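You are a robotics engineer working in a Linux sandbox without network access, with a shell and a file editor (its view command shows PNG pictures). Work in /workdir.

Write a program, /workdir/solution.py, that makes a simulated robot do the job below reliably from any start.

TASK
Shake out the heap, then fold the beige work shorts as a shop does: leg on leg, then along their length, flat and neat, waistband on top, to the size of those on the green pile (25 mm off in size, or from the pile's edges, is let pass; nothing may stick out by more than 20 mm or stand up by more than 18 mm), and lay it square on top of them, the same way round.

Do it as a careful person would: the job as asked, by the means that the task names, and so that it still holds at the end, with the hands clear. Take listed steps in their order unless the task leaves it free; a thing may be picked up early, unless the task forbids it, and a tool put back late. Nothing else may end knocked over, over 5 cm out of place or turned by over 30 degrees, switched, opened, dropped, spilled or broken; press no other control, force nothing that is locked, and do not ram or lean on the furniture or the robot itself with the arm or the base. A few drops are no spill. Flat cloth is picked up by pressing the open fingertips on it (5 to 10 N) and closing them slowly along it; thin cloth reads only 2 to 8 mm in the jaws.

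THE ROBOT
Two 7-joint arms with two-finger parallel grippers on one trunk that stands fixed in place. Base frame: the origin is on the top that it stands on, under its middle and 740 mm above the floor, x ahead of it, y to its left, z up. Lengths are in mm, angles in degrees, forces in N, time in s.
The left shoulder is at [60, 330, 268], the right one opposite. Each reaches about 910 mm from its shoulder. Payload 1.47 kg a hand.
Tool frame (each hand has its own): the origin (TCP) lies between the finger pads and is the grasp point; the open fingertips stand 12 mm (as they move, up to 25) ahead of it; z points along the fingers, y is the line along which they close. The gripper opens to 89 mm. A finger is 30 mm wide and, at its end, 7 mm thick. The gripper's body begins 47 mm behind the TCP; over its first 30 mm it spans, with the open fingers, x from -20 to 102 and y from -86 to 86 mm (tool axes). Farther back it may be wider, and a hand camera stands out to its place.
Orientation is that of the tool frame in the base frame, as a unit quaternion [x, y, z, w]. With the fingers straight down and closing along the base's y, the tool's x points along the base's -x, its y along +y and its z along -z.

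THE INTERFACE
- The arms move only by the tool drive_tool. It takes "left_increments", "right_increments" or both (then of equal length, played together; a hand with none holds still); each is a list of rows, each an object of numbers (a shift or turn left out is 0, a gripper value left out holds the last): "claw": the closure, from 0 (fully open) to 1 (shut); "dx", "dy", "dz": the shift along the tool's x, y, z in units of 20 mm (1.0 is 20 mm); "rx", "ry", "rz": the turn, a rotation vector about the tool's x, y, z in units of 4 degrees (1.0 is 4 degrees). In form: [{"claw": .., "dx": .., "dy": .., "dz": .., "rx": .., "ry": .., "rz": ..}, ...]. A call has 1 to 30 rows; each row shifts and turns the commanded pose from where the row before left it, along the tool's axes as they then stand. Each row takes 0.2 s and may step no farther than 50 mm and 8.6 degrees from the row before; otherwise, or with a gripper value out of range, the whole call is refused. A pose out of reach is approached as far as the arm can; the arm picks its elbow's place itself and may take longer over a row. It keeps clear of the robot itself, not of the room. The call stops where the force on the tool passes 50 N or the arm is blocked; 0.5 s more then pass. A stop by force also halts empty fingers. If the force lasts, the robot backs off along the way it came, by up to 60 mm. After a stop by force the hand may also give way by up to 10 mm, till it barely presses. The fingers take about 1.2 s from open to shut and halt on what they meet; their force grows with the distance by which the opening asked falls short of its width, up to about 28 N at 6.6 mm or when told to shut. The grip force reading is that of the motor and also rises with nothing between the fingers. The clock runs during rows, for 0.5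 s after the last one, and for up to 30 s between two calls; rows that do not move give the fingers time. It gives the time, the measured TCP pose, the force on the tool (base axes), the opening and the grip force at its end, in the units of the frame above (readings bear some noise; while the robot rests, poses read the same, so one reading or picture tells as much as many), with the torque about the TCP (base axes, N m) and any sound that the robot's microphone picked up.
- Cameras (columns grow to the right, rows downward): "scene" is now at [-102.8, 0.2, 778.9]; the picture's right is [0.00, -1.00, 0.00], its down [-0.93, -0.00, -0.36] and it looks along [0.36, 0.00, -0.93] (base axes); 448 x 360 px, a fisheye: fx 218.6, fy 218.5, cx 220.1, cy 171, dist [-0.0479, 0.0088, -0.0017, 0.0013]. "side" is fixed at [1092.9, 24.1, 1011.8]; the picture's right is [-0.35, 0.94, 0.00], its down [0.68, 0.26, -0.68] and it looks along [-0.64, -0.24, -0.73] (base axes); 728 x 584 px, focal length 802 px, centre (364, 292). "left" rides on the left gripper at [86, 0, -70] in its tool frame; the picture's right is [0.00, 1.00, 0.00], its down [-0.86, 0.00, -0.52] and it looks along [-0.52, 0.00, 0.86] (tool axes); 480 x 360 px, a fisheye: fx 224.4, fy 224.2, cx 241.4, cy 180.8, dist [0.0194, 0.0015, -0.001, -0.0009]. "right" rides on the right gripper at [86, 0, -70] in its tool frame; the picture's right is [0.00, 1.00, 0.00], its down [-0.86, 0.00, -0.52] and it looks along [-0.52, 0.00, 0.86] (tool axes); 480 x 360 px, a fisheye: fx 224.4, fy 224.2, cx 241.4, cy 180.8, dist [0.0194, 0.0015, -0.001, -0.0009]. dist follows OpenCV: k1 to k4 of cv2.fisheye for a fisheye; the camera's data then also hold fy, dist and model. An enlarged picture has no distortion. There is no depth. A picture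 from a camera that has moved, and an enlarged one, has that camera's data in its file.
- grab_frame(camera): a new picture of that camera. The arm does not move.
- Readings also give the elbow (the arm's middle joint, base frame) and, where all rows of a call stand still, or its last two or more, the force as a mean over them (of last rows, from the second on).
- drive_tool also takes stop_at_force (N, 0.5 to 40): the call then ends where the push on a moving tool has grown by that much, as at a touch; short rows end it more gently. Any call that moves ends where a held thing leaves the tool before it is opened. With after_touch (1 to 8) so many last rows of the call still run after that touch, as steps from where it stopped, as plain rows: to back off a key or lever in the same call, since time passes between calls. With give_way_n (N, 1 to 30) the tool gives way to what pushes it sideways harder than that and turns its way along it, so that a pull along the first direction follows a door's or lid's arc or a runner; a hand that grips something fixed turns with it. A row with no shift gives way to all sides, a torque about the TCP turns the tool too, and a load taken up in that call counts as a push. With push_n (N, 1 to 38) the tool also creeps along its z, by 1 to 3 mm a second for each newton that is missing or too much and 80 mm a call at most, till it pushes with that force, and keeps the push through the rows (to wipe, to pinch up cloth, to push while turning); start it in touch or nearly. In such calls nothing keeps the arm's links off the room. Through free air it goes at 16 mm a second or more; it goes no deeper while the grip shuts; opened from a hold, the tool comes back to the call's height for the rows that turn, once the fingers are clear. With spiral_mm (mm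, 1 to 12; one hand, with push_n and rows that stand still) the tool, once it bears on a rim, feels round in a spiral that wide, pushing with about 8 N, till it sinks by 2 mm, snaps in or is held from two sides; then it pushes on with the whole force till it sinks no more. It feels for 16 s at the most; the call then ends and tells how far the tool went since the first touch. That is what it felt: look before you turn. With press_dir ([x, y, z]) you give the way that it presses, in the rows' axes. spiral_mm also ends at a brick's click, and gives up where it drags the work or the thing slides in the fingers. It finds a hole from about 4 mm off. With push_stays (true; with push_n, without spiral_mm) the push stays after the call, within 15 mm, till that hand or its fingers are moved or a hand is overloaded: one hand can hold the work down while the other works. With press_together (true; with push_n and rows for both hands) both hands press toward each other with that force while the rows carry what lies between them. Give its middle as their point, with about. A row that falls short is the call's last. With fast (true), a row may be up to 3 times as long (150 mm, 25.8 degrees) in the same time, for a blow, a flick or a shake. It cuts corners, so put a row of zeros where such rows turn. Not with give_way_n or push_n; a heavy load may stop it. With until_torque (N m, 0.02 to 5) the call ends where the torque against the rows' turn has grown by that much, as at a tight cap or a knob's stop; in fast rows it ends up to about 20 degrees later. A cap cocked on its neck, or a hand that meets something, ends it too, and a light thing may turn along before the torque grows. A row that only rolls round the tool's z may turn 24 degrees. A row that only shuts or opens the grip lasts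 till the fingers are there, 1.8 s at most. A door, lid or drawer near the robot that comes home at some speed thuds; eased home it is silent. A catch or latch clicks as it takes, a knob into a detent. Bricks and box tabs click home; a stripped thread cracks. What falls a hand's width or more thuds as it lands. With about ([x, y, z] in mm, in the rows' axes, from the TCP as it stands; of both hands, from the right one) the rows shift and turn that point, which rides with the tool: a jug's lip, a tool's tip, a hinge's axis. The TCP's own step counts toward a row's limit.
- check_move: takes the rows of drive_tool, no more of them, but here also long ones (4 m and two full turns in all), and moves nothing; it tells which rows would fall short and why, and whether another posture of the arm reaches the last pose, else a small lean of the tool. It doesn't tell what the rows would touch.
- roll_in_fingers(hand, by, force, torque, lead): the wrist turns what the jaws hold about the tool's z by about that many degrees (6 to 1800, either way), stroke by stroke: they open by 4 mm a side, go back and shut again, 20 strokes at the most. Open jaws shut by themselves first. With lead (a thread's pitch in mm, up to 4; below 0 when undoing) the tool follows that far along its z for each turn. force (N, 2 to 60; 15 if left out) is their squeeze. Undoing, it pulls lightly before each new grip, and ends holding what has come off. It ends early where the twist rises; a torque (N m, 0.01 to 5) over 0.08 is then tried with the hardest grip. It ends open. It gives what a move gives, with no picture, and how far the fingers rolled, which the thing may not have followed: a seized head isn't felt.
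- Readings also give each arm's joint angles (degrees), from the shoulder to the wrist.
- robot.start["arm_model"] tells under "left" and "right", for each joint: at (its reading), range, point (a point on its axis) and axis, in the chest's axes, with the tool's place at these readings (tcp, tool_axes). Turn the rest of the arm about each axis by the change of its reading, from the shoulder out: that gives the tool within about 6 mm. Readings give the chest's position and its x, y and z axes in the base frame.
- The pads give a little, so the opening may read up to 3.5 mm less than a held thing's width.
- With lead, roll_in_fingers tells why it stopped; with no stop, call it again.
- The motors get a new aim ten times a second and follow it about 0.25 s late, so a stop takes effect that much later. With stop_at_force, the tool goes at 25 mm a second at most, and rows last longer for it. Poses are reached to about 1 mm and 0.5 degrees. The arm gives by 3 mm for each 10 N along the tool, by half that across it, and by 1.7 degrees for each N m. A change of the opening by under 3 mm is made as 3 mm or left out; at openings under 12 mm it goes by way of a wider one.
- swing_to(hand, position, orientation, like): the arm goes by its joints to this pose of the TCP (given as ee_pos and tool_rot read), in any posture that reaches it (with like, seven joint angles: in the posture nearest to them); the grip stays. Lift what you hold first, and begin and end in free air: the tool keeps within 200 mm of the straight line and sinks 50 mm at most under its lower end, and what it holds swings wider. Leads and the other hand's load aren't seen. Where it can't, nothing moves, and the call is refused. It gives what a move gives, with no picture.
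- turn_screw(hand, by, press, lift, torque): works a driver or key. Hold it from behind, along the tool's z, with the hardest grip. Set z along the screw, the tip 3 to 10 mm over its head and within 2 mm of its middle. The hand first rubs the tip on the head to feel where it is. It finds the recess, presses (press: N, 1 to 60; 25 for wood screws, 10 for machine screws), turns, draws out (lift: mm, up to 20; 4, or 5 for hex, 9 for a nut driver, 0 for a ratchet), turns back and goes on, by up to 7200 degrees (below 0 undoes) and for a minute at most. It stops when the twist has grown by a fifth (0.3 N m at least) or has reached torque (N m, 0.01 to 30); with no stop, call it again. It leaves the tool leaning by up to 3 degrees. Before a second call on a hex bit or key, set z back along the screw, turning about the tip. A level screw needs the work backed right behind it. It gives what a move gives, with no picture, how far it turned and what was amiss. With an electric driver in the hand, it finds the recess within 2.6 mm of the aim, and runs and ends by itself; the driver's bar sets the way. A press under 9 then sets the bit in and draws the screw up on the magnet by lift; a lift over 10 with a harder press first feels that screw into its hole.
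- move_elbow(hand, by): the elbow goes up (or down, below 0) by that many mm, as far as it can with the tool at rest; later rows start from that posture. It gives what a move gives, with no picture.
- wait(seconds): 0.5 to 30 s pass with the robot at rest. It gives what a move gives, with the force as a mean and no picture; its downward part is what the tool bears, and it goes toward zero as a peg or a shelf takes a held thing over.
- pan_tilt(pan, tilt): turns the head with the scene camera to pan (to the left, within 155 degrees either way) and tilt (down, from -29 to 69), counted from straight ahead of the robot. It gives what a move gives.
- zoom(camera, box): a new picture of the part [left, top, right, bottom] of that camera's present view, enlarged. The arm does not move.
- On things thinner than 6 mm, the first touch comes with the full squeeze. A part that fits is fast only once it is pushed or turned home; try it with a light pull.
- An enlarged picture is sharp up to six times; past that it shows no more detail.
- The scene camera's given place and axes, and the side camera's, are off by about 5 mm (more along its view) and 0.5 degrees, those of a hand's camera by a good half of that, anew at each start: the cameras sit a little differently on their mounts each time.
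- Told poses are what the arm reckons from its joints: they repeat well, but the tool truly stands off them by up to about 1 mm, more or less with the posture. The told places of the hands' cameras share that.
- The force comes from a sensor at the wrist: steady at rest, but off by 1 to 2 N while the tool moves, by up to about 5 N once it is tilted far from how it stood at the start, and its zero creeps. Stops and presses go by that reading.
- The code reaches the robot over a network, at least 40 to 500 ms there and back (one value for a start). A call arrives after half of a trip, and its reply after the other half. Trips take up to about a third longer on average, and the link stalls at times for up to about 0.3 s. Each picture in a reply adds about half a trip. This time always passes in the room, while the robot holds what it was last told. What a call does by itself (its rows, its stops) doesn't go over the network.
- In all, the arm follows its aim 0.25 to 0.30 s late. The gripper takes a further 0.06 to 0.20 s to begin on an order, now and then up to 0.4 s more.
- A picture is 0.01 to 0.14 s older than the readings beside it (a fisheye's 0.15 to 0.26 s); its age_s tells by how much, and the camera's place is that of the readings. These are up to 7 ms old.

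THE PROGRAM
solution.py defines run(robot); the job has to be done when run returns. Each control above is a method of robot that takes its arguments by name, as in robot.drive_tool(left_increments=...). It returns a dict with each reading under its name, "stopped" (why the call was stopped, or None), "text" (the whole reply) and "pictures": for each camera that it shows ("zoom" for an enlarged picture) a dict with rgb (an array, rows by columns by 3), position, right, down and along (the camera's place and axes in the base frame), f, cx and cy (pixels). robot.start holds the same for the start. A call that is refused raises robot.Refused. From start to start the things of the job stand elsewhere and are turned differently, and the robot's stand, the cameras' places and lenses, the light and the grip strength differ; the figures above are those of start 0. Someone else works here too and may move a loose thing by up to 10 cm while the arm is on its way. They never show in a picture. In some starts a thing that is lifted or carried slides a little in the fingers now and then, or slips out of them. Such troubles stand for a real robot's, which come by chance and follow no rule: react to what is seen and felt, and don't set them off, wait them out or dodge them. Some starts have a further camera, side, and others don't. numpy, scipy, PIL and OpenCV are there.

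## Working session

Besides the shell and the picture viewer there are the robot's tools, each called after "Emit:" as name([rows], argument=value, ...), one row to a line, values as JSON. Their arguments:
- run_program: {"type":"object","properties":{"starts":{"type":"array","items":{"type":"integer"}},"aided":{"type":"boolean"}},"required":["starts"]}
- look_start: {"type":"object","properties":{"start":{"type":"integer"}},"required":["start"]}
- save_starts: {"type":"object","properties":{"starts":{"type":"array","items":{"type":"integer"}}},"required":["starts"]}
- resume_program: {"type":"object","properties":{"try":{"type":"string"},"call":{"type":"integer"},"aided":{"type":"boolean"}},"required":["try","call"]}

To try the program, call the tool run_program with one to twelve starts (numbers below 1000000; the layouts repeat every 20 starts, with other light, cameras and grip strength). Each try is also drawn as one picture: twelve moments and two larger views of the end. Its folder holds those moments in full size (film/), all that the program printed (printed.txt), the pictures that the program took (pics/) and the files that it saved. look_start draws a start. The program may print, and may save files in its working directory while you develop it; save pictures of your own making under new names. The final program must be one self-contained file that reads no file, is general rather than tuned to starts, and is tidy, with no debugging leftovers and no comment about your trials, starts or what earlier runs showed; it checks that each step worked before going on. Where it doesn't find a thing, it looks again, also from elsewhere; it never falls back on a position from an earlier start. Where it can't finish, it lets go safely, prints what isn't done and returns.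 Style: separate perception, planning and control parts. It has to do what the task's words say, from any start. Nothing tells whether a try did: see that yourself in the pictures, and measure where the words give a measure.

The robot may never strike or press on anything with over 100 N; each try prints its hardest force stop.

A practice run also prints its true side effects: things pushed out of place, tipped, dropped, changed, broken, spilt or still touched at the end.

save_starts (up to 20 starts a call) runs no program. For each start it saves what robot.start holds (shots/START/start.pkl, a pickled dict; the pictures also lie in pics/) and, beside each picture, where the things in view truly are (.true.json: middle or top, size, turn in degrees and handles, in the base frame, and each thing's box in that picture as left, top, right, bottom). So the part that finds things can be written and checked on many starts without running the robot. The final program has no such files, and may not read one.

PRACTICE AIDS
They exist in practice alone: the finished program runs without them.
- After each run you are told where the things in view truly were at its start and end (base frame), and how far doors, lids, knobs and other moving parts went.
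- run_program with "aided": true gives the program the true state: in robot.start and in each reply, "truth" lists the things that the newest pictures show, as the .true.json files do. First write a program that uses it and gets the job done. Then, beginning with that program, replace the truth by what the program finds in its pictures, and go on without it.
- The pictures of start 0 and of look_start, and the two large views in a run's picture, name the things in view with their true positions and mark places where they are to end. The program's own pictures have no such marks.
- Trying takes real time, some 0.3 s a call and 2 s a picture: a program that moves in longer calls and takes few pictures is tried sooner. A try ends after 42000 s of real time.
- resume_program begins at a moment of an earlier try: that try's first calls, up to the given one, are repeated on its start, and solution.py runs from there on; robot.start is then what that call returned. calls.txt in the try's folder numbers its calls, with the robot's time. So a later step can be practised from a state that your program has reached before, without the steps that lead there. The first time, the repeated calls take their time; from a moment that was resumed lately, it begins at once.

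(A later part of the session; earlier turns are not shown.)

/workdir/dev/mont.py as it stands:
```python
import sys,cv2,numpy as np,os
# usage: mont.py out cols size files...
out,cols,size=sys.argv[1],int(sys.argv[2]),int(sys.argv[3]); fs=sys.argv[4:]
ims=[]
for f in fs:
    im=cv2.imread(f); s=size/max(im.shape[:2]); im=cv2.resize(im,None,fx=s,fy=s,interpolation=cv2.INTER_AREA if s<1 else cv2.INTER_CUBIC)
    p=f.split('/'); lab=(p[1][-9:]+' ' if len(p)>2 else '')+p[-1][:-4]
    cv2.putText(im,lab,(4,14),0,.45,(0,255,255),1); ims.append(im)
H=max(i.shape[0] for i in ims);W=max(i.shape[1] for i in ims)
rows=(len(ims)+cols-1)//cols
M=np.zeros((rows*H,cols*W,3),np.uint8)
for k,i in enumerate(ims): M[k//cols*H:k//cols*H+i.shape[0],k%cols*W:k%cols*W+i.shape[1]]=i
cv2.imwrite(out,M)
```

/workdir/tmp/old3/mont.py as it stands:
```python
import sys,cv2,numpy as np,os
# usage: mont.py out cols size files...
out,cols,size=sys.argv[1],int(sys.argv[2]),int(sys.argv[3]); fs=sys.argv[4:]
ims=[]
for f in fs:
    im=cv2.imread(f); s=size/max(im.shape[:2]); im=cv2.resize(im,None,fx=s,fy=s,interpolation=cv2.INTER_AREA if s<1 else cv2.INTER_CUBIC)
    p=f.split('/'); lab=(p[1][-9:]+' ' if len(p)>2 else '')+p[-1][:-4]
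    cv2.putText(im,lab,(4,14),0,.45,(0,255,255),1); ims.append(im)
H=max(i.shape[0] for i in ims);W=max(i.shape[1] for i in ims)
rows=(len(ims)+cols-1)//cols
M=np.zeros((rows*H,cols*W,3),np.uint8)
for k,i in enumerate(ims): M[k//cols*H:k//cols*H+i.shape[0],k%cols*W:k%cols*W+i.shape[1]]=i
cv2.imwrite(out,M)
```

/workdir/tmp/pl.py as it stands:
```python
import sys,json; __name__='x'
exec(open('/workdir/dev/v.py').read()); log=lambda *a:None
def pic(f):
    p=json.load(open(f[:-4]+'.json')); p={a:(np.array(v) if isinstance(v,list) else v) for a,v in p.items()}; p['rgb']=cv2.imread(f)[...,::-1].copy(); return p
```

View /workdir/tmp/m.png

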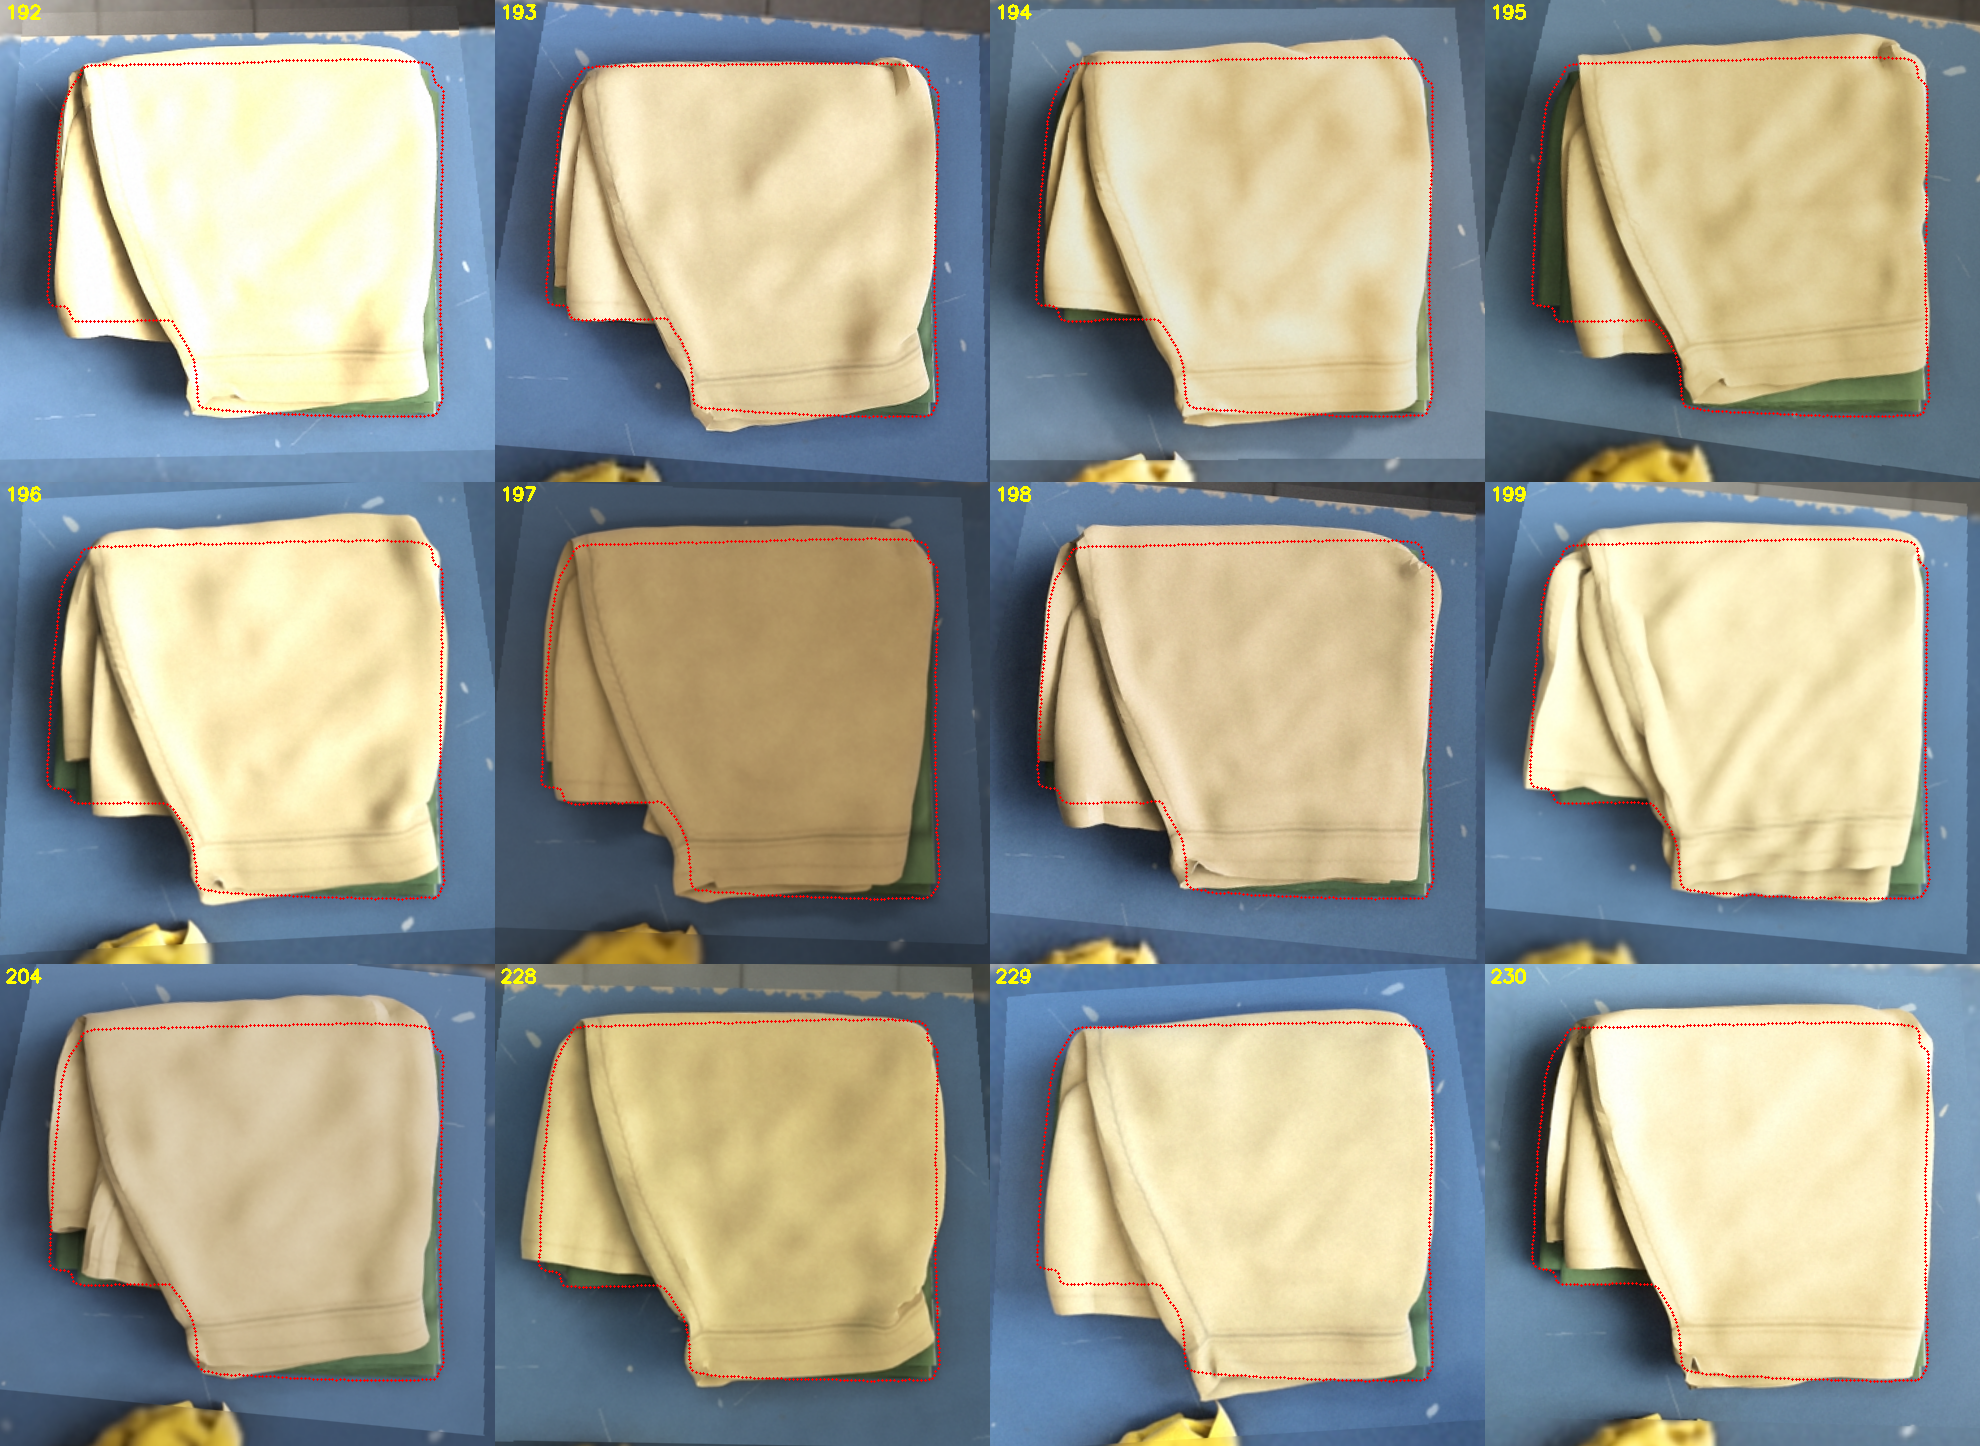

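View /workdir/runs/063_start199/film.png

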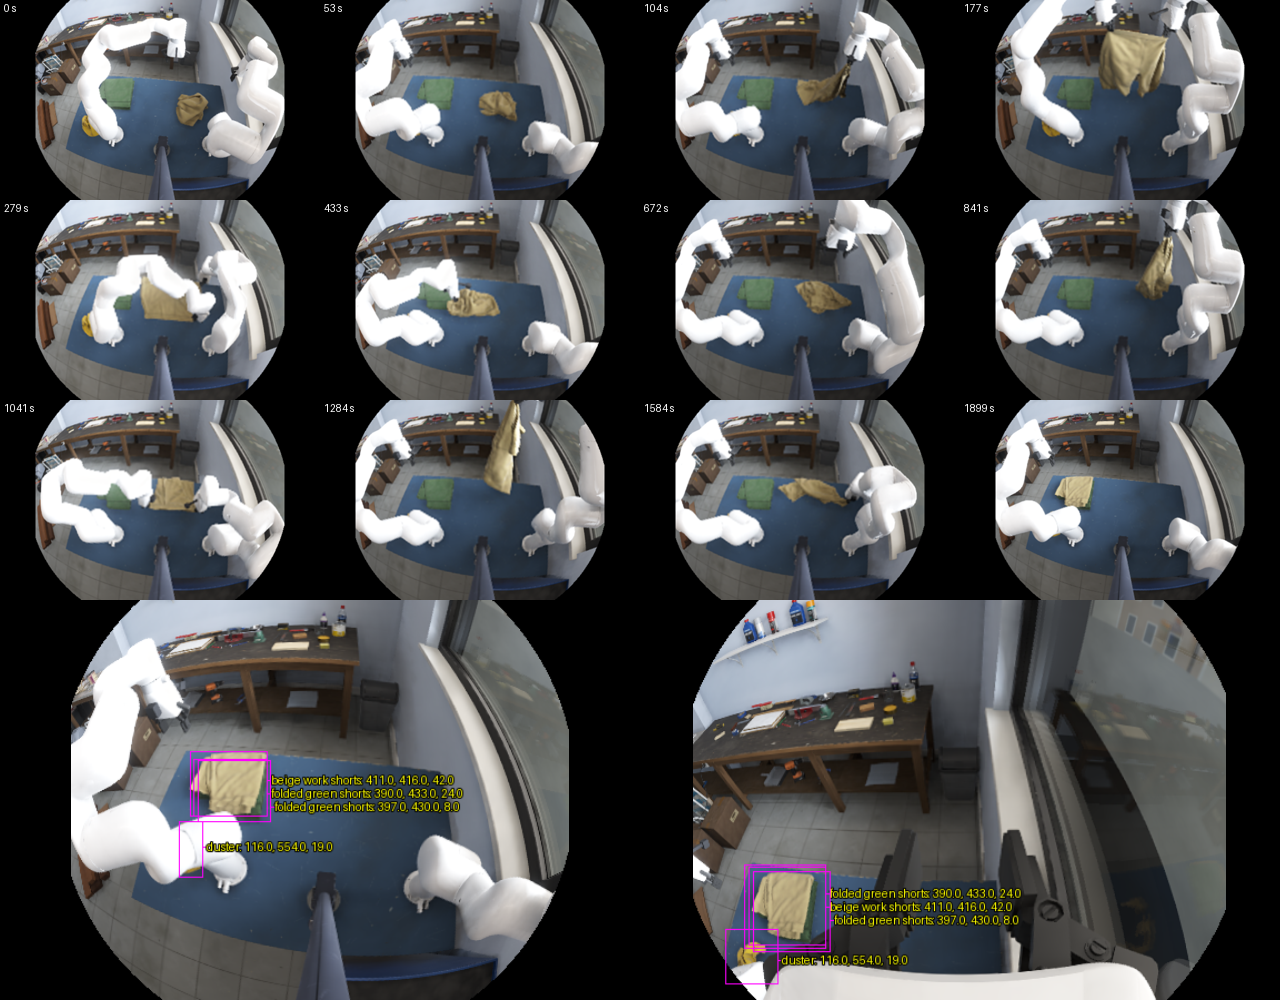

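```bash
cd /workdir; cp -r runs/063_start* keep/ 2>/dev/null; ls keep; ls keep/061 | head -3; python3 tmp/fin.py keep/061/*; python3 tmp/feat.py keep/061/*; cat tmp/seq.py | head -30; sed -n 100,260p runs/063_start199/calls.txt | cut -c1-150
```

```text
054_start140
054_start141
054_start143
054_start146
054_start148
054_start149
054_start152
054_start154
054_start156
054_start157
054_start158
054_start159
061
063_start192
063_start193
063_start194
063_start195
063_start196
063_start197
063_start198
063_start199
063_start204
063_start228
063_start229
063_start230
164_view03.png
164_view04.png
side164.json
side164.png
061_start180
061_start181
061_start182
180 err [5. 0. 7. 7.] size [280. 312.] pile [277. 306.]
181 err [ 9. -1. 10. -9.] size [278. 297.] pile [277. 305.]
182 err [ -8.  -2.   6. -10.] size [291. 297.] pile [276. 305.]
183 err [-2.  0. -0. -8.] size [277. 295.] pile [275. 304.]
184 err [-4.  3.  2. -1.] size [282. 300.] pile [276. 304.]
185 err [-4. -1.  4. -7.] size [285. 300.] pile [277. 306.]
186 err [-13.   6.  -5.  -2.] size [282. 294.] pile [274. 302.]
187 err [-1. -6.  7. -8.] size [284. 303.] pile [276. 304.]
188 err [ 0.  1. -3. -8.] size [273. 296.] pile [276. 304.]
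189 err [ 7.  5.  8. -9.] size [280. 293.] pile [278. 307.]
190 err [-9. -5.  3. -6.] size [287. 302.] pile [275. 303.]
191 err [-1.  2. 11. -1.] size [288. 302.] pile [276. 305.]
061 180 waist [219. 230. 231.] hem [235. 238.] dx  -68 ang  2.2 near [19. 14.  2.] notch [-15. -10.] far [ 5.  9. 10.] out 16 hull 14
061 181 waist [212. 223. 230.] hem [155. 148.] dx -155 ang -5.1 near [21. 18.  4.] notch [-21. -21.] far [10.  9.  6.] out 22 hull 11
061 182 waist [223. 222. 229.] hem [134. 132.] dx -169 ang  2.8 near [  1.  -1. -12.] notch [-7. -6.] far [4. 7. 1.] out 16 hull 16
061 183 waist [215. 223. 232.] hem [130. 120.] dx -176 ang  3.2 near [13.  6. -7.] notch [-20. -21.] far [-1. -2. -5.] out 21 hull 11
061 184 waist [221. 227. 230.] hem [227. 242.] dx  -62 ang  5.4 near [ 9.  6. -7.] notch [-15. -13.] far [1. 4. 3.] out 19 hull 11
061 185 waist [224. 229. 230.] hem [229. 233.] dx  -50 ang -0.4 near [ 4.  1. -7.] notch [-12. -11.] far [0. 4. 1.] out 13 hull 9
061 186 waist [217. 222. 233.] hem [235. 236.] dx -114 ang  4.6 near [ -1.  -3. -17.] notch [-23. -22.] far [ -7.  -7. -10.] out 23 hull 20
061 187 waist [219. 223. 230.] hem [236. 203.] dx  -97 ang  1.4 near [ 4.  4. -6.] notch [-19. -13.] far [ 7.  4. -1.] out 19 hull 8
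061 188 waist [227. 224. 233.] hem [231. 224.] dx  -65 ang  2.8 near [ 0.  3. -3.] notch [-27. -24.] far [-5. -1. -1.] out 27 hull 25
061 189 waist [217. 229. 227.] hem [163. 146.] dx -164 ang -1.9 near [23. 17.  3.] notch [-38. -41.] far [8. 8. 0.] out 41 hull 20
061 190 waist [221. 226. 230.] hem [235. 240.] dx  -59 ang  0.5 near [  6.   0. -13.] notch [-24. -30.] far [ 2.  2. -2.] out 29 hull 15
061 191 waist [222. 226. 236.] hem [203. 168.] dx -131 ang  2.1 near [ 9.  4. -7.] notch [-28. -30.] far [11.  4. -2.] out 30 hull 16
mean [ 220.  225.  231. -109.    1.    9.    6.   -6.  -21.  -20.    3.    3.
    0.   23.   15.]
std [ 4.  3.  2. 46.  3.  8.  7.  6.  8. 10.  5.  5.  5.  7.  5.]
[[-0.6  0.4 -0.4 -0.3 -0.6  1.   1.   0.8 -0.3 -0.3  0.6  0.6  0.6  0.3 -0.2]
 [-0.3  0.4 -0.3 -0.1 -0.6  0.8  0.9  1.  -0.3 -0.2  0.5  0.7  0.7  0.2 -0.1]
 [ 0.2 -0.2 -0.   0.3  0.3 -0.3 -0.3 -0.2  1.   1.  -0.2  0.1  0.3 -1.  -0.5]
 [-0.1  0.4 -0.5 -0.1 -0.6  0.6  0.6  0.7  0.2  0.1  0.8  1.   0.9 -0.1 -0.3]]
import sys; A=sys.argv[1:]
exec(open('/workdir/tmp/fin.py').read().split('ims=[]')[0])
ims=[]
for d in A:
    for g in looks(d):
        if zof(g)<500 or len(g)<2: continue
        w=pic(g[0]); Z=[p for p in map(pic,g[1:]) if p['f']<1200]
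        left=w['position'][1]>250; v=plan_view([w]+Z,40 if left else 10)
        y0=(int(w['position'][1])+500-330) if w['position'][1]>0 else 30
        im=v[80:700,y0:y0+(660 if w['position'][1]>0 else 820)][::-1,::-1,::-1].astype(np.uint8); im=cv2.resize(im,None,fx=.55,fy=.55,interpolation=cv2.INTER_AREA)
        cv2.putText(im,d[-3:]+' '+os.path.basename(g[0])[:5],(5,18),0,.6,(0,255,255),2); ims.append(im)
sheet(ims,4)
100 152.2 s zoom
101 153.8 s zoom
102 154.0 s zoom
103 156.4 s swing_to
104 157.4 s drive_tool
105 157.5 s grab_frame
106 157.7 s zoom
107 160.7 s drive_tool
108 162.3 s drive_tool
109 166.3 s drive_tool
110 167.1 s drive_tool
111 168.6 s drive_tool
112 172.7 s drive_tool
113 174.9 s swing_to
114 176.9 s drive_tool
115 178.5 s drive_tool
116 180.8 s drive_tool
117 183.6 s swing_to
118 184.7 s drive_tool
119 187.7 s drive_tool
120 190.1 s drive_tool
121 191.7 s drive_tool
122 192.8 s wait
123 198.1 s drive_tool
124 199.6 s swing_to
125 201.0 s drive_tool
126 201.2 s grab_frame
127 202.7 s zoom
128 202.8 s zoom
129 204.3 s zoom
130 204.5 s zoom
131 204.7 s zoom
132 207.4 s swing_to
133 208.7 s drive_tool
134 209.0 s grab_frame
135 209.1 s zoom
136 212.0 s drive_tool
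137 213.7 s drive_tool
138 221.7 s drive_tool
139 223.1 s drive_tool
140 224.6 s drive_tool
141 227.2 s drive_tool
142 232.7 s drive_tool
143 233.7 s drive_tool
144 235.5 s drive_tool
145 242.2 s drive_tool
146 243.8 s drive_tool
147 245.2 s drive_tool
148 246.7 s drive_tool
149 247.7 s drive_tool
150 251.0 s swing_to
151 253.1 s swing_to
152 254.6 s drive_tool
153 254.7 s grab_frame
154 256.2 s zoom
155 256.4 s zoom
156 257.9 s zoom
157 258.1 s zoom
158 260.9 s swing_to
159 263.2 s swing_to
160 264.7 s drive_tool
161 264.8 s grab_frame
162 264.9 s zoom
163 266.5 s grab_frame
164 266.7 s zoom
165 269.5 s drive_tool
166 271.0 s drive_tool
167 279.0 s drive_tool
168 279.9 s drive_tool
169 281.5 s drive_tool
170 282.7 s drive_tool
171 289.4 s drive_tool
172 290.8 s drive_tool
173 292.3 s drive_tool
174 293.1 s drive_tool
175 295.9 s swing_to
176 298.9 s swing_to
177 300.3 s drive_tool
178 300.4 s grab_frame
179 300.9 s zoom
180 302.7 s swing_to
181 305.5 s swing_to
182 307.2 s drive_tool
183 307.3 s grab_frame
184 308.8 s zoom
185 309.0 s zoom
186 313.7 s swing_to
187 315.6 s swing_to
188 316.8 s drive_tool
189 316.9 s grab_frame
190 317.1 s zoom
191 318.6 s grab_frame
192 318.9 s zoom
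193 321.9 s drive_tool
194 323.6 s drive_tool
195 331.6 s drive_tool
196 333.0 s drive_tool
197 334.4 s drive_tool
198 335.6 s drive_tool
199 336.8 s drive_tool
200 336.9 s grab_frame
201 341.0 s drive_tool
202 343.7 s drive_tool
203 347.6 s drive_tool
204 349.2 s wait
205 353.5 s drive_tool
206 355.7 s drive_tool
207 357.3 s drive_tool
208 358.9 s drive_tool
209 361.6 s swing_to
210 364.4 s swing_to
211 365.8 s drive_tool
212 365.9 s grab_frame
213 367.4 s zoom
214 370.2 s swing_to
215 371.0 s drive_tool
216 371.1 s grab_frame
217 372.6 s zoom
218 376.1 s swing_to
219 377.6 s swing_to
220 379.3 s drive_tool
221 379.4 s grab_frame
222 380.9 s zoom
223 382.5 s zoom
224 382.6 s zoom
225 382.8 s zoom
226 383.0 s zoom
227 383.1 s zoom
228 383.3 s zoom
229 385.7 s swing_to
230 387.6 s swing_to
231 389.2 s drive_tool
232 389.4 s grab_frame
233 390.9 s zoom
234 395.4 s swing_to
235 396.9 s drive_tool
236 397.0 s grab_frame
237 397.1 s zoom
238 400.0 s drive_tool
239 401.4 s drive_tool
240 407.9 s drive_tool
241 408.7 s drive_tool
242 411.5 s drive_tool
243 417.8 s drive_tool
244 420.1 s drive_tool
245 421.7 s drive_tool
246 422.9 s wait
247 427.9 s drive_tool
248 431.0 s drive_tool
249 432.4 s drive_tool
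250 433.3 s drive_tool
251 435.1 s swing_to
252 437.4 s swing_to
253 439.0 s drive_tool
254 439.1 s grab_frame
255 440.5 s zoom
256 440.7 s zoom
257 442.3 s zoom
258 442.5 s zoom
259 442.6 s zoom
260 442.8 s zoom
```

```bash
cd /workdir; mkdir -p keep/063; mv keep/063_start* keep/063/; sed 's/sheet(ims,4)/sheet(ims[int(os.environ.get("A",0)):int(os.environ.get("B",99))],4)/' tmp/seq.py > tmp/seq2.py; A=3 B=15 python3 tmp/seq2.py runs/063_start199
```

```text
(no output)
```

View /workdir/tmp/m.png

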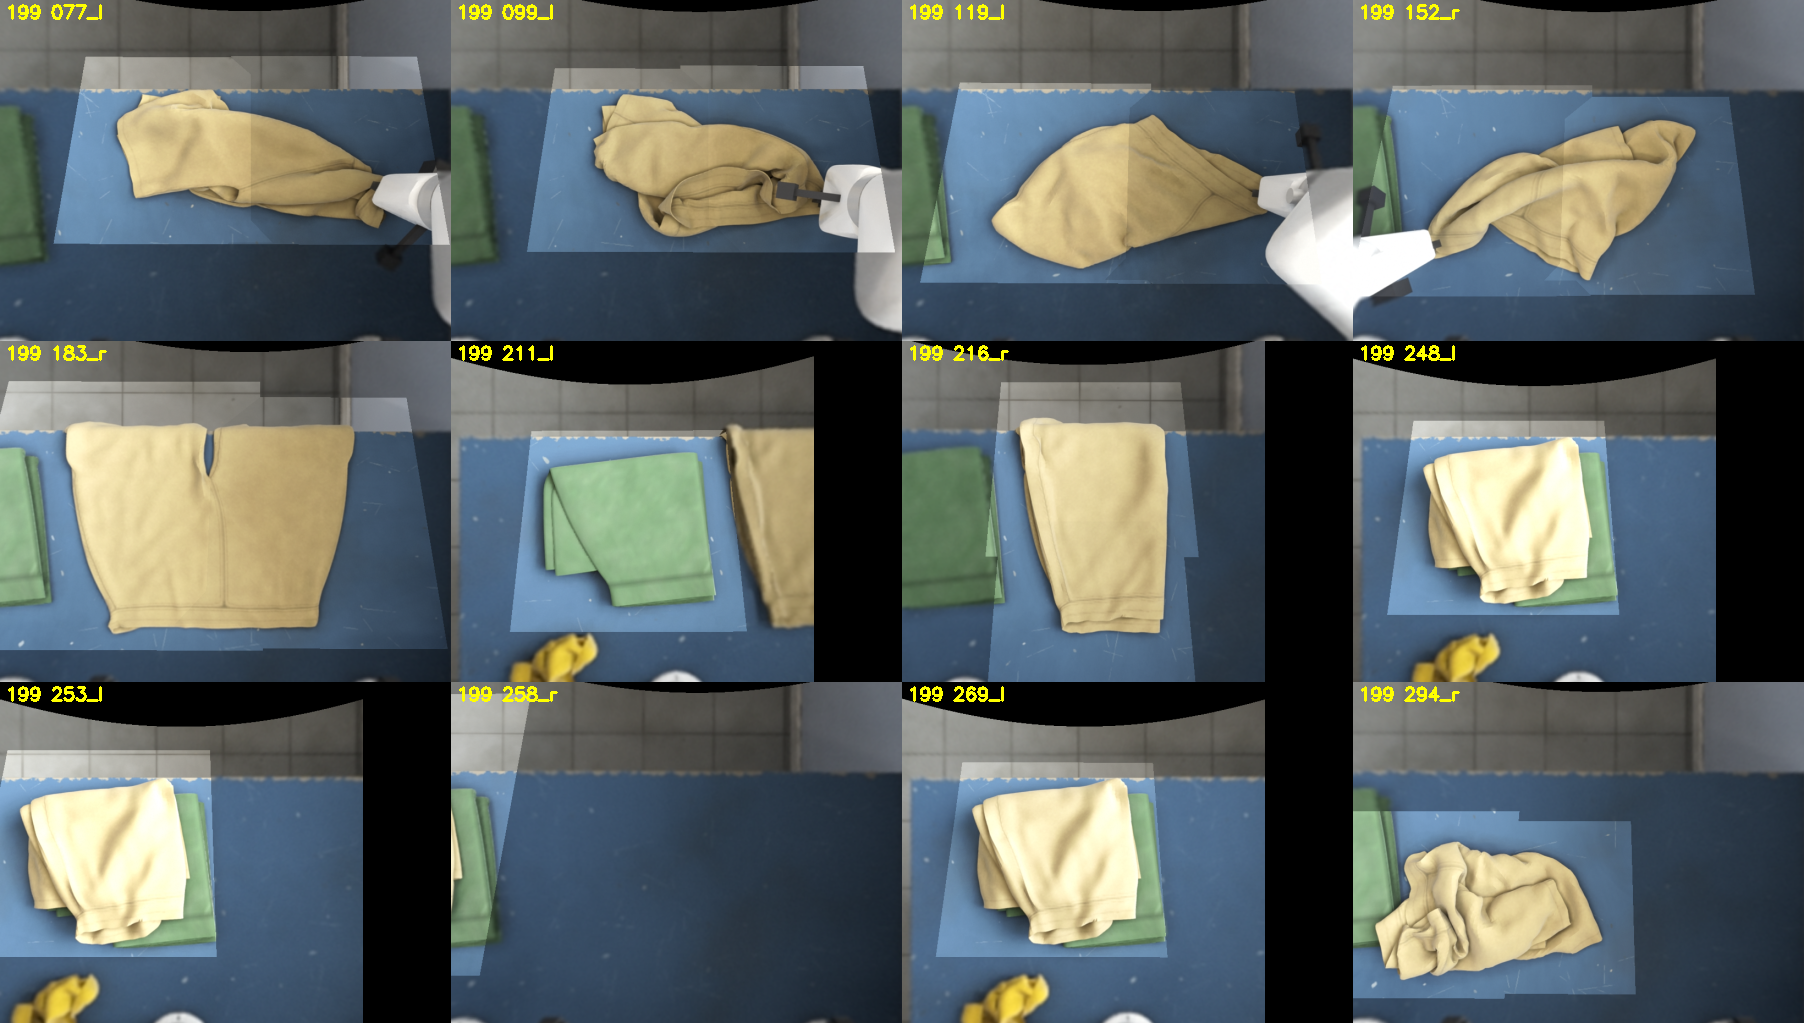

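```bash
cd /workdir; ls runs/063_start199/pics | awk -F_ '$1>=214 && $1<=252' | tr '\n' ' '; ls runs/063_start199/ runs/063_start199/film; F=$(ls runs/063_start199/pics/*.png | awk -F/ '{split($NF,a,"_"); if (a[1]+0>=217 && a[1]+0<=250) print}'); python3 dev/mont.py tmp/m.png 4 480 $F; sed -n 1134,1183p solution.py
```

```text
216_right.json 216_right.png 217_zoom.json 217_zoom.png 218_zoom.json 218_zoom.png 223_right.json 223_right.png 224_zoom.json 224_zoom.png 225_left.json 225_left.png 226_zoom.json 226_zoom.png 235_left.json 235_left.png 248_left.json 248_left.png 249_zoom.json 249_zoom.png runs/063_start199/:
calls.txt
film
film.png
pics
printed.txt
solution.py

runs/063_start199/film:
00_0s.png
01_53s.png
02_104s.png
03_177s.png
04_279s.png
05_433s.png
06_672s.png
07_841s.png
08_1041s.png
09_1284s.png
10_1584s.png
11_1899s.png
        for last in (False, False, True):
            arms.jaws({grip.hand: 70 for grip in grips})
            for grip in empty:
                self.confirm(grip)
            arms.pinch(grips)
            empty = [grip for grip in grips if grip.hand not in arms.holding]
            grips = [grip for grip in grips
                     if grip in empty or isinstance(grip, LegsGrip) and not last and self.lacks_a_leg(grip)]
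            if not grips:
                return
            arms.release([grip.hand for grip in grips])
            for grip in grips:
                grip.bite_deeper()
            arms.move({grip.hand: grip.approach()[:1] for grip in grips})
        raise Miss('the cloth does not come up between the fingers')

    def lacks_a_leg(self, grip):
        """Whether the jaws hold too little, or the lower leg stays behind as they lift the edge. They then put it back."""
        arms, hand = self.arms, grip.hand
        if arms.read(hand, 'width') < grip.THICKNESS:
            return True
        up, down = grip.peeking_path(arms.tip(hand))
        arms.move({hand: [up]}, step=30)
        stays = shows_cloth(self.picture(hand), arms.tip(hand) - 22 * grip.inward, up[2] - FINGERTIP)
        if stays:
            arms.move({hand: [down]}, step=20)
        return stays

    def let_go(self, hands=HANDS, z=SWING_Z):
        self.arms.release(hands)
        self.arms.rise(hands, z)
        self.arms.stretched = set()

    def stretch(self, direction, force, most):
        """Moves the left hand away from the right one till the cloth between them is taut. Gives their distance."""
        goal = self.arms.pose('left') + np.r_[(most - self.arms.span()) * direction, 0, 0, 0, 0]
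        self.arms.move({'left': [goal]}, step=10, stop_at_force=force)
        return self.arms.span()

    def recover(self, keep=True):
        """After a setback one hand at most keeps its hold; if it has lifted the shorts, it draws them out on the table."""
        arms = self.arms
        with suppress(Setback):
            arms.check_hold()
        lifted = [grip for hand, grip in arms.holding.items() if self.over_edge or not arms.below([hand], 100)]
        trailed = [self.anchor] if self.anchor and self.anchor.trails else []
        kept = (trailed + sorted(lifted, key=lambda grip: grip is not self.anchor))[:keep or self.over_edge]
        if busy := {*arms.holding, *arms.below(HANDS, HOVER_Z + 40)} - {grip.hand for grip in kept}:
            self.let_go(sorted(busy))
        arms.stretched = set()
```

View /workdir/tmp/m.png

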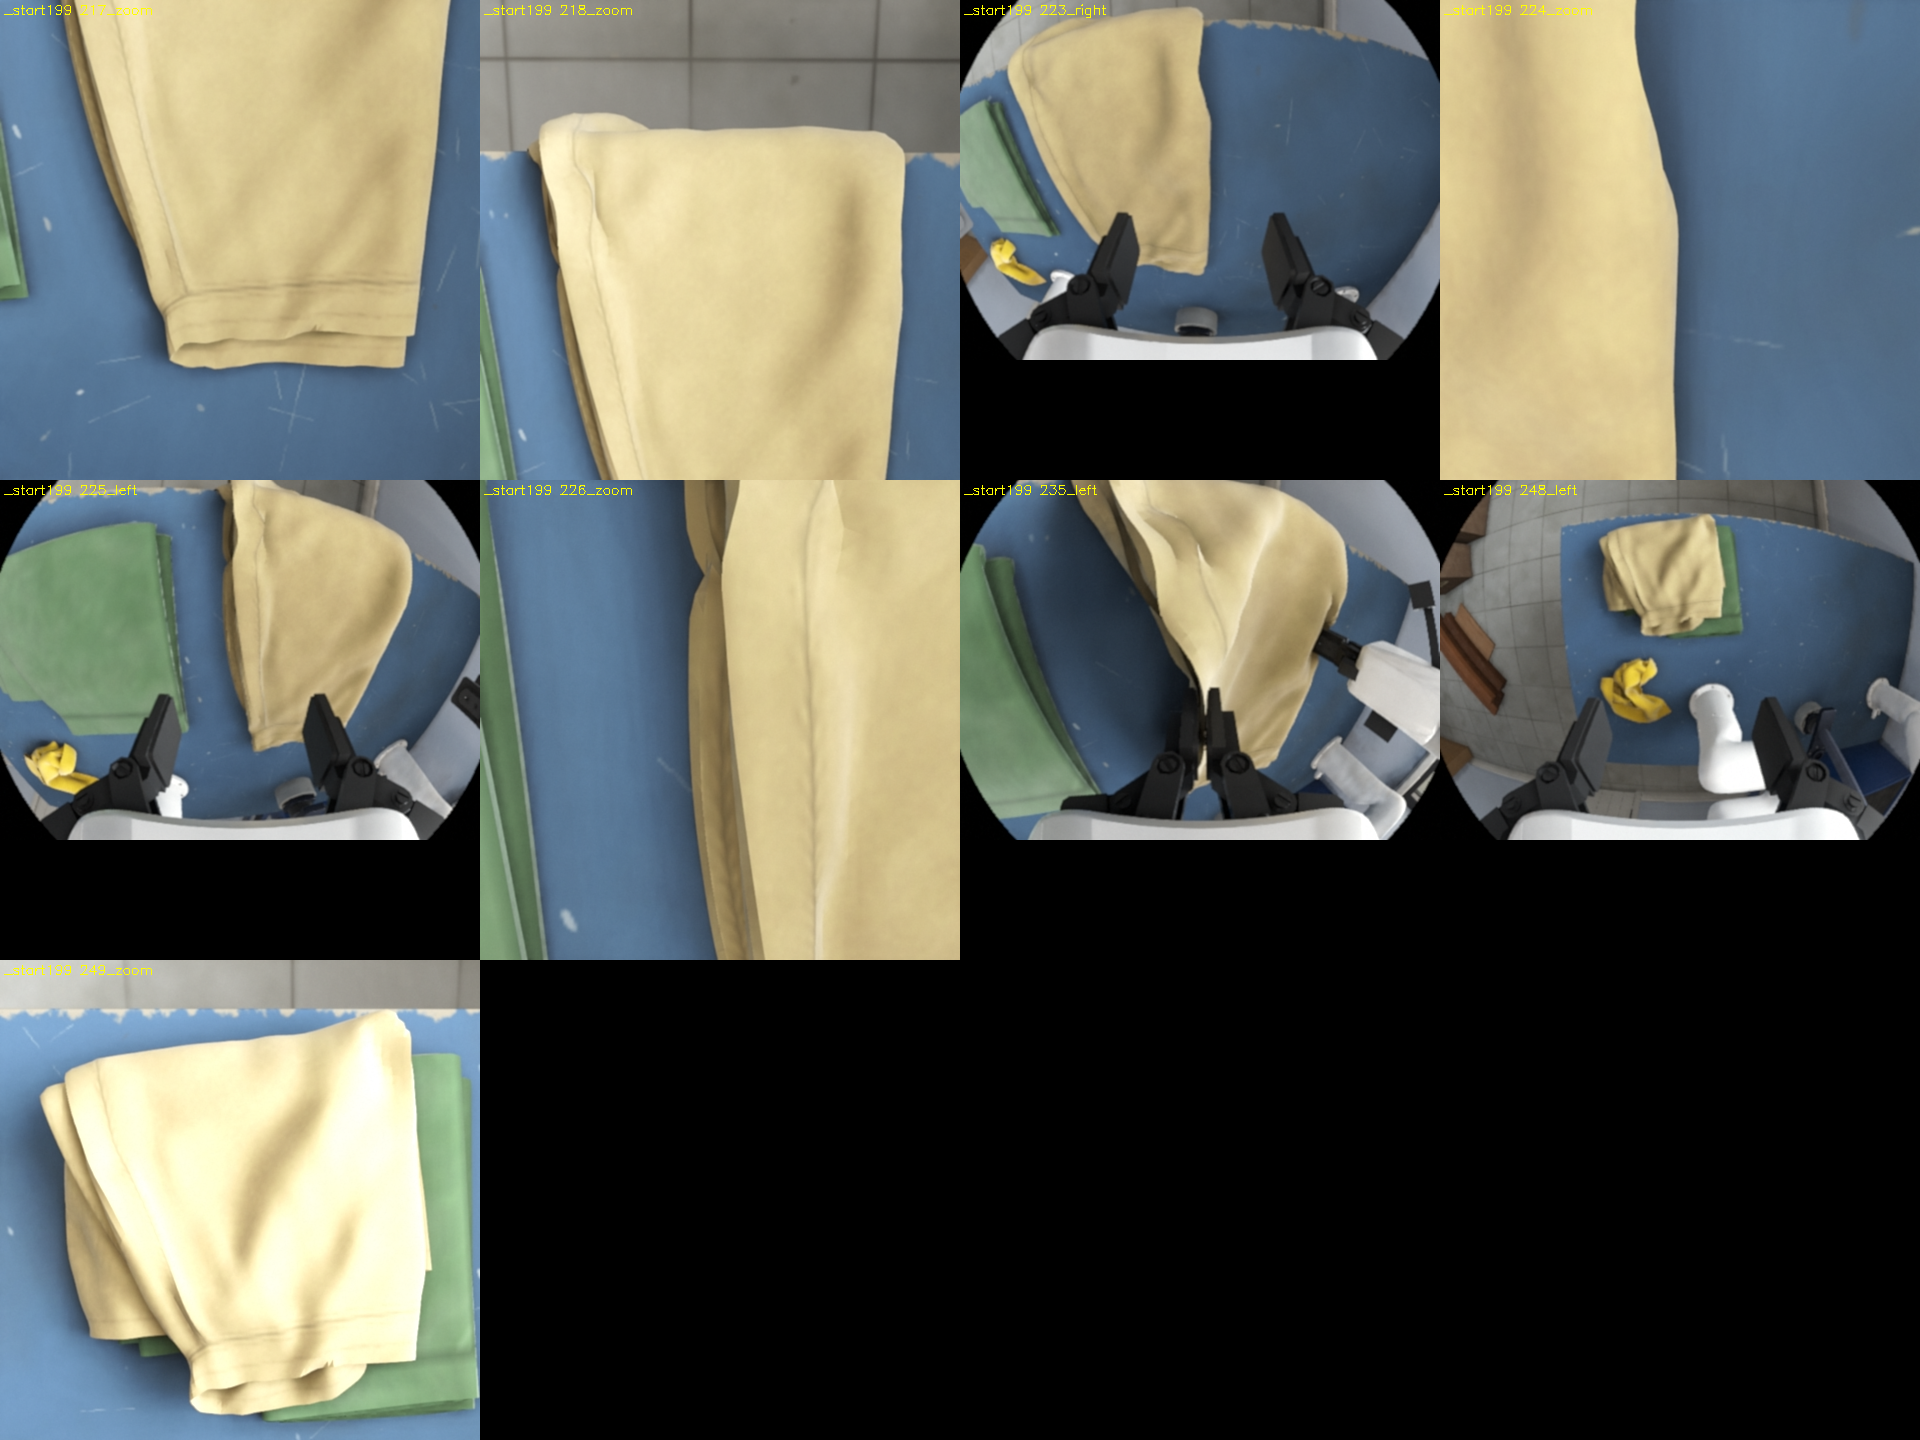

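```bash
cd /workdir; cat > tmp/st.py <<'E'
import sys
for d in sys.argv[1:]:
    L=[l.split() for l in open(d+'/calls.txt') if l[0].isdigit()]
    for i,l in enumerate(L):
        if l[3]=='wait' and L[i-4][3]=='grab_frame':
            print(d[-3:],l[0],[round(float(L[k][1])-float(L[k-1][1]),1) for k in range(i-9,i+3)])
E
python3 tmp/st.py runs/063_*; head -3 runs/063_start199/calls.txt; grep -h -i "span\|stretch" runs/062_*/printed.txt | head -40; cat dev/z_debug.py; cat dev/x_lay.py; cat dev/x_r.py; cat dev/mk.sh
```

```text
192 146 [3.0, 1.7, 4.2, 1.1, 1.5, 0.2, 3.4, 2.0, 3.2, 1.7, 3.7, 1.5]
193 119 [3.1, 2.0, 4.2, 1.1, 1.5, 0.3, 3.7, 1.7, 3.0, 1.8, 4.1, 1.6]
194 179 [1.2, 1.7, 3.6, 0.9, 1.2, 0.1, 3.6, 1.3, 3.1, 1.6, 3.6, 1.5]
195 150 [8.3, 1.1, 1.6, 1.4, 1.5, 0.3, 3.5, 2.4, 3.8, 1.8, 3.9, 1.6]
196 144 [2.9, 1.8, 4.1, 1.5, 1.3, 0.1, 3.5, 1.6, 2.9, 1.7, 3.9, 1.7]
197 147 [3.1, 1.8, 3.8, 1.0, 1.5, 0.2, 3.7, 2.4, 3.4, 1.8, 4.0, 1.6]
198 146 [3.2, 1.6, 4.1, 0.8, 1.2, 0.1, 3.3, 2.4, 4.1, 1.6, 4.7, 2.2]
199 204 [8.0, 1.4, 1.4, 1.2, 1.2, 0.1, 4.1, 2.7, 3.9, 1.6, 4.3, 2.2]
199 1032 [3.0, 1.9, 4.4, 0.8, 1.3, 0.1, 3.3, 1.8, 3.4, 1.6, 3.9, 1.4]
204 120 [3.0, 1.7, 4.0, 1.5, 1.2, 0.2, 3.4, 1.3, 3.5, 1.6, 4.1, 1.5]
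228 124 [3.6, 1.0, 1.6, 1.4, 1.5, 0.2, 3.8, 2.4, 3.2, 1.8, 4.9, 1.6]
229 160 [3.2, 2.0, 4.2, 1.0, 1.4, 0.2, 3.7, 1.8, 4.2, 1.7, 4.8, 2.6]
230 120 [3.4, 2.5, 3.5, 1.4, 1.3, 0.1, 3.4, 1.4, 4.0, 1.7, 3.7, 2.3]
1 3.1 s swing_to
2 6.5 s swing_to
3 7.8 s drive_tool


import time, pickle, os
T0=time.time(); LOG=open('log.txt','w'); np.set_printoptions(precision=1,suppress=True,linewidth=250)
START=int(os.getcwd().split('start')[-1]) if 'start' in os.getcwd() else 0
BUDGET=[650]
def log(*a): print(*a,file=LOG,flush=True)
class Out(BaseException): pass
_call=Arms.call
def call(self,name,**k):
    try: st=_call(self,name,**k)
    except Refusal as e: log('REFUSED',name,k.get('hand'),np.round(k.get('position',0)),np.round(k.get('like',0)),e); raise
    log('t=%.1f r=%.0f %s'%(self.state['clock'],time.time()-T0,name[:5]),*['%s%s F%s w%.1f g%.0f m%.0f'%(h[0].upper(),np.round(self.pose(h)).astype(int).tolist(),self.read(h,'contact_force'),self.read(h,'width'),self.read(h,'grasp_force'),self.chains[h].room(self.read(h,'joint angles'))) for h in HANDS],(st or '')[:100],'|',*[self.read(h,'joint angles').round().astype(int).tolist() for h in HANDS],'gap %.0f'%gap(*[self.chains[h].body(self.read(h,'joint angles')) for h in HANDS]))
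    return st
Arms.call=call
def truth(rep,name='beige'):
    t=[t for t in rep.get('truth',[]) or [] if name in t['name']]
    return max(t,key=lambda k:k['centre'][2]) if t else None
LAST={}
def _enlarge(self,hand,box):
    rep=self.robot.zoom(camera=hand,box=box)
    for n in ('beige','green'):
        if truth(rep,n): LAST[n]=truth(rep,n)
    return rep['pictures']['zoom']
Job.enlarge=_enlarge
def brief(t):
    if t: log('   own',np.array(t['own_corners']).astype(int).tolist(),'neck',t['neck'],'open',t['lies_open'],'top',t['top_z'],'corners',np.array(t['corners']).astype(int).tolist())
    return t
NS=[0]
def keep(view,info=None):
    NS[0]+=1; cv2.imwrite('view%02d.png'%NS[0],np.clip(view,0,255).astype(np.uint8)[::-1,::-1,::-1]); pickle.dump(info,open('view%02d.pkl'%NS[0],'wb'))
def note(job,sc,tag):
    t=LAST.pop('beige',None); p=job.pile
    keep(sc.view,dict(t=t,V=tag,edge=job.edge,green=LAST.get('green'),pile=p and p.rim,frame=p and (p.frame.origin,p.frame.angle),corners=[dict(c.__dict__) for c in sc.corners]))
    def lab(c):
        if not t: return ''
        d=np.linalg.norm(np.array(t['own_corners'])[:,:2]-c.tip,axis=1); return 'hhAB'[d.argmin()] if d.min()<26 else '-'
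    log('VIEW',NS[0],tag,'t=%.0f'%job.arms.state['clock'],*(['%s%s w%.0f a%.0f'%(lab(c),c.tip.round().astype(int),c.stitches,c.angle) for c in sc.corners] if tag=='survey' else [])); brief(t)
    if tag=='survey' and job.arms.state['clock']>BUDGET[0]: raise Out()
def peek(job,box=None):
    brief(truth(job.robot.zoom(camera='scene',box=box) if box else job.robot.grab_frame(camera='left')))
_run=run
def run(robot):
    if 'arm_model' not in robot.start: robot.start['arm_model']=pickle.load(open('/workdir/shots/3/start.pkl','rb'))['arm_model']
    vary()
    try: _run(robot)
    except Out: log('OUT OF BUDGET')
NST=[0]
def keep_stereo(job,packet,pictures):
    NST[0]+=1; t=LAST.get('beige'); log('STEREO',NST[0],'t=%.0f'%job.arms.state['clock'],'top',t and t['top_z'])
    pickle.dump((pictures,packet.frame.origin,packet.frame.angle,t,packet.rim),open('stereo_%d.pkl'%NST[0],'wb'))
def vary(): BUDGET[0]=215
END=[(191,6,.1,100),(225,6,0,72)]
VARS={'base':[(35,6,1,350),(35,6,1,276),(55,6,1,231)]+END,
 'left':[(42,20,1,350),(42,20,1,276),(62,20,1,231)]+END,
 'both':[(43,6,1,350),(43,6,1,276),(63,6,1,231)]+END,
 'back':[(75,6,1,350),(35,6,1,276),(55,6,1,231)]+END,
 'slant':[(20,6,1,350),(50,6,1,276),(78,6,1,231)]+END,
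 'drag':[(0,6,1,350),(0,6,1,285),(65,6,1,280),(80,6,1,231)]+END,
 'high':[(35,6,1,350),(35,6,1,276),(55,6,1,231),(125,6,.6,205),(205,6,.1,130),(225,6,0,72)],
 'again':[(35,6,1,350),(35,6,1,276),(55,6,1,231)]+END}
def trouble(job,stage,*a,**k):
    if stage!='F2': return
    a=job.arms; pile=job.pile; F=pile.frame; span=a.span(); R={}
    def see():
        t=truth(job.robot.grab_frame(camera='left'))
        P=np.vstack([t['own_corners'],t['neck'],t['centre'],t['corners']]); return np.c_[F.local(P[:,:2]),P[:,2]]
    def ways(st): return {h:[reach(h,F.place(al+SIDE[h]*sk/2,MIDDLE+VEER*sh+SIDE[h]*span/2),z,F.angle,carrying_lean(h,pile)) for al,sk,sh,z in st] for h in HANDS}
    for name,st in VARS.items():
        if R:
            a.move(ways([(170,6,.2,130),(60,6,1,240),(45,6,1,300),st[0]]),step=30); a.call('wait',seconds=.8)
            if name in('both','again'): R['hang'+name]=see()
        a.move(ways(st[1:]),step=25); R[name]=see(); log('VAR',name,R[name][:6].round().astype(int).tolist())
        pickle.dump((span,R),open('vars.pkl','wb'))
    job.let_go(z=220); job.look_at_packet(); raise Out()
import glob,json
def vary(): pass
def trouble(*a,**k): pass
def pic(f):
    p=json.load(open(f[:-4]+'.json')); p={a:(np.array(v) if isinstance(v,list) else v) for a,v in p.items()}; p['rgb']=cv2.imread(f)[...,::-1].copy(); return p
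def resume(robot):
    job=Job(robot); i=pickle.load(open('/workdir/tmp/pile%d.pkl'%START,'rb'))
    p=job.pile=Pile.__new__(Pile); p.frame=Frame(*i['frame']); p.rim=p.points=i['pile']; p.extent=p.frame.extent(p.rim); job.edge=i['edge']
    return job,job.arms,p.frame
def held(hand,camera,trails):
    g=EndGrip.__new__(EndGrip); g.hand,g.camera,g.trails=hand,camera,trails; return g
def _run(robot):
    global plan_view
    job,a,F=resume(robot); pile=job.pile; BUDGET[0]=1e4
    pv=plan_view
    def scene(k):
        global plan_view
        plan_view=lambda *x:cv2.imread('/workdir/keep/164_view%02d.png'%k)[::-1,::-1,::-1].astype(np.float32)
        return Scene([])
    lay=Lay(scene(3),{'left':np.array([193.,162]),'right':np.array([198.,-194])}); halved=scene(4); plan_view=pv
    def pinch(grips):
        a.holding={g.hand:g for g in grips}; del a.pinch,a.jaws,job.confirm,a.begin_both
    a.pinch=pinch; a.jaws=job.confirm=a.begin_both=lambda *x:None
    job.fold_onto_pile(lay,halved); job.look_at_packet()
#!/bin/bash
cd /workdir/dev; cat a_head.py b_see.py c_arms.py d_job.py z_debug.py ${1:-x_exp.py} > ../solution.py; python3 -m pyflakes ../solution.py 2>/dev/null | head; python3 -c "import ast;ast.parse(open('../solution.py').read())"
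```

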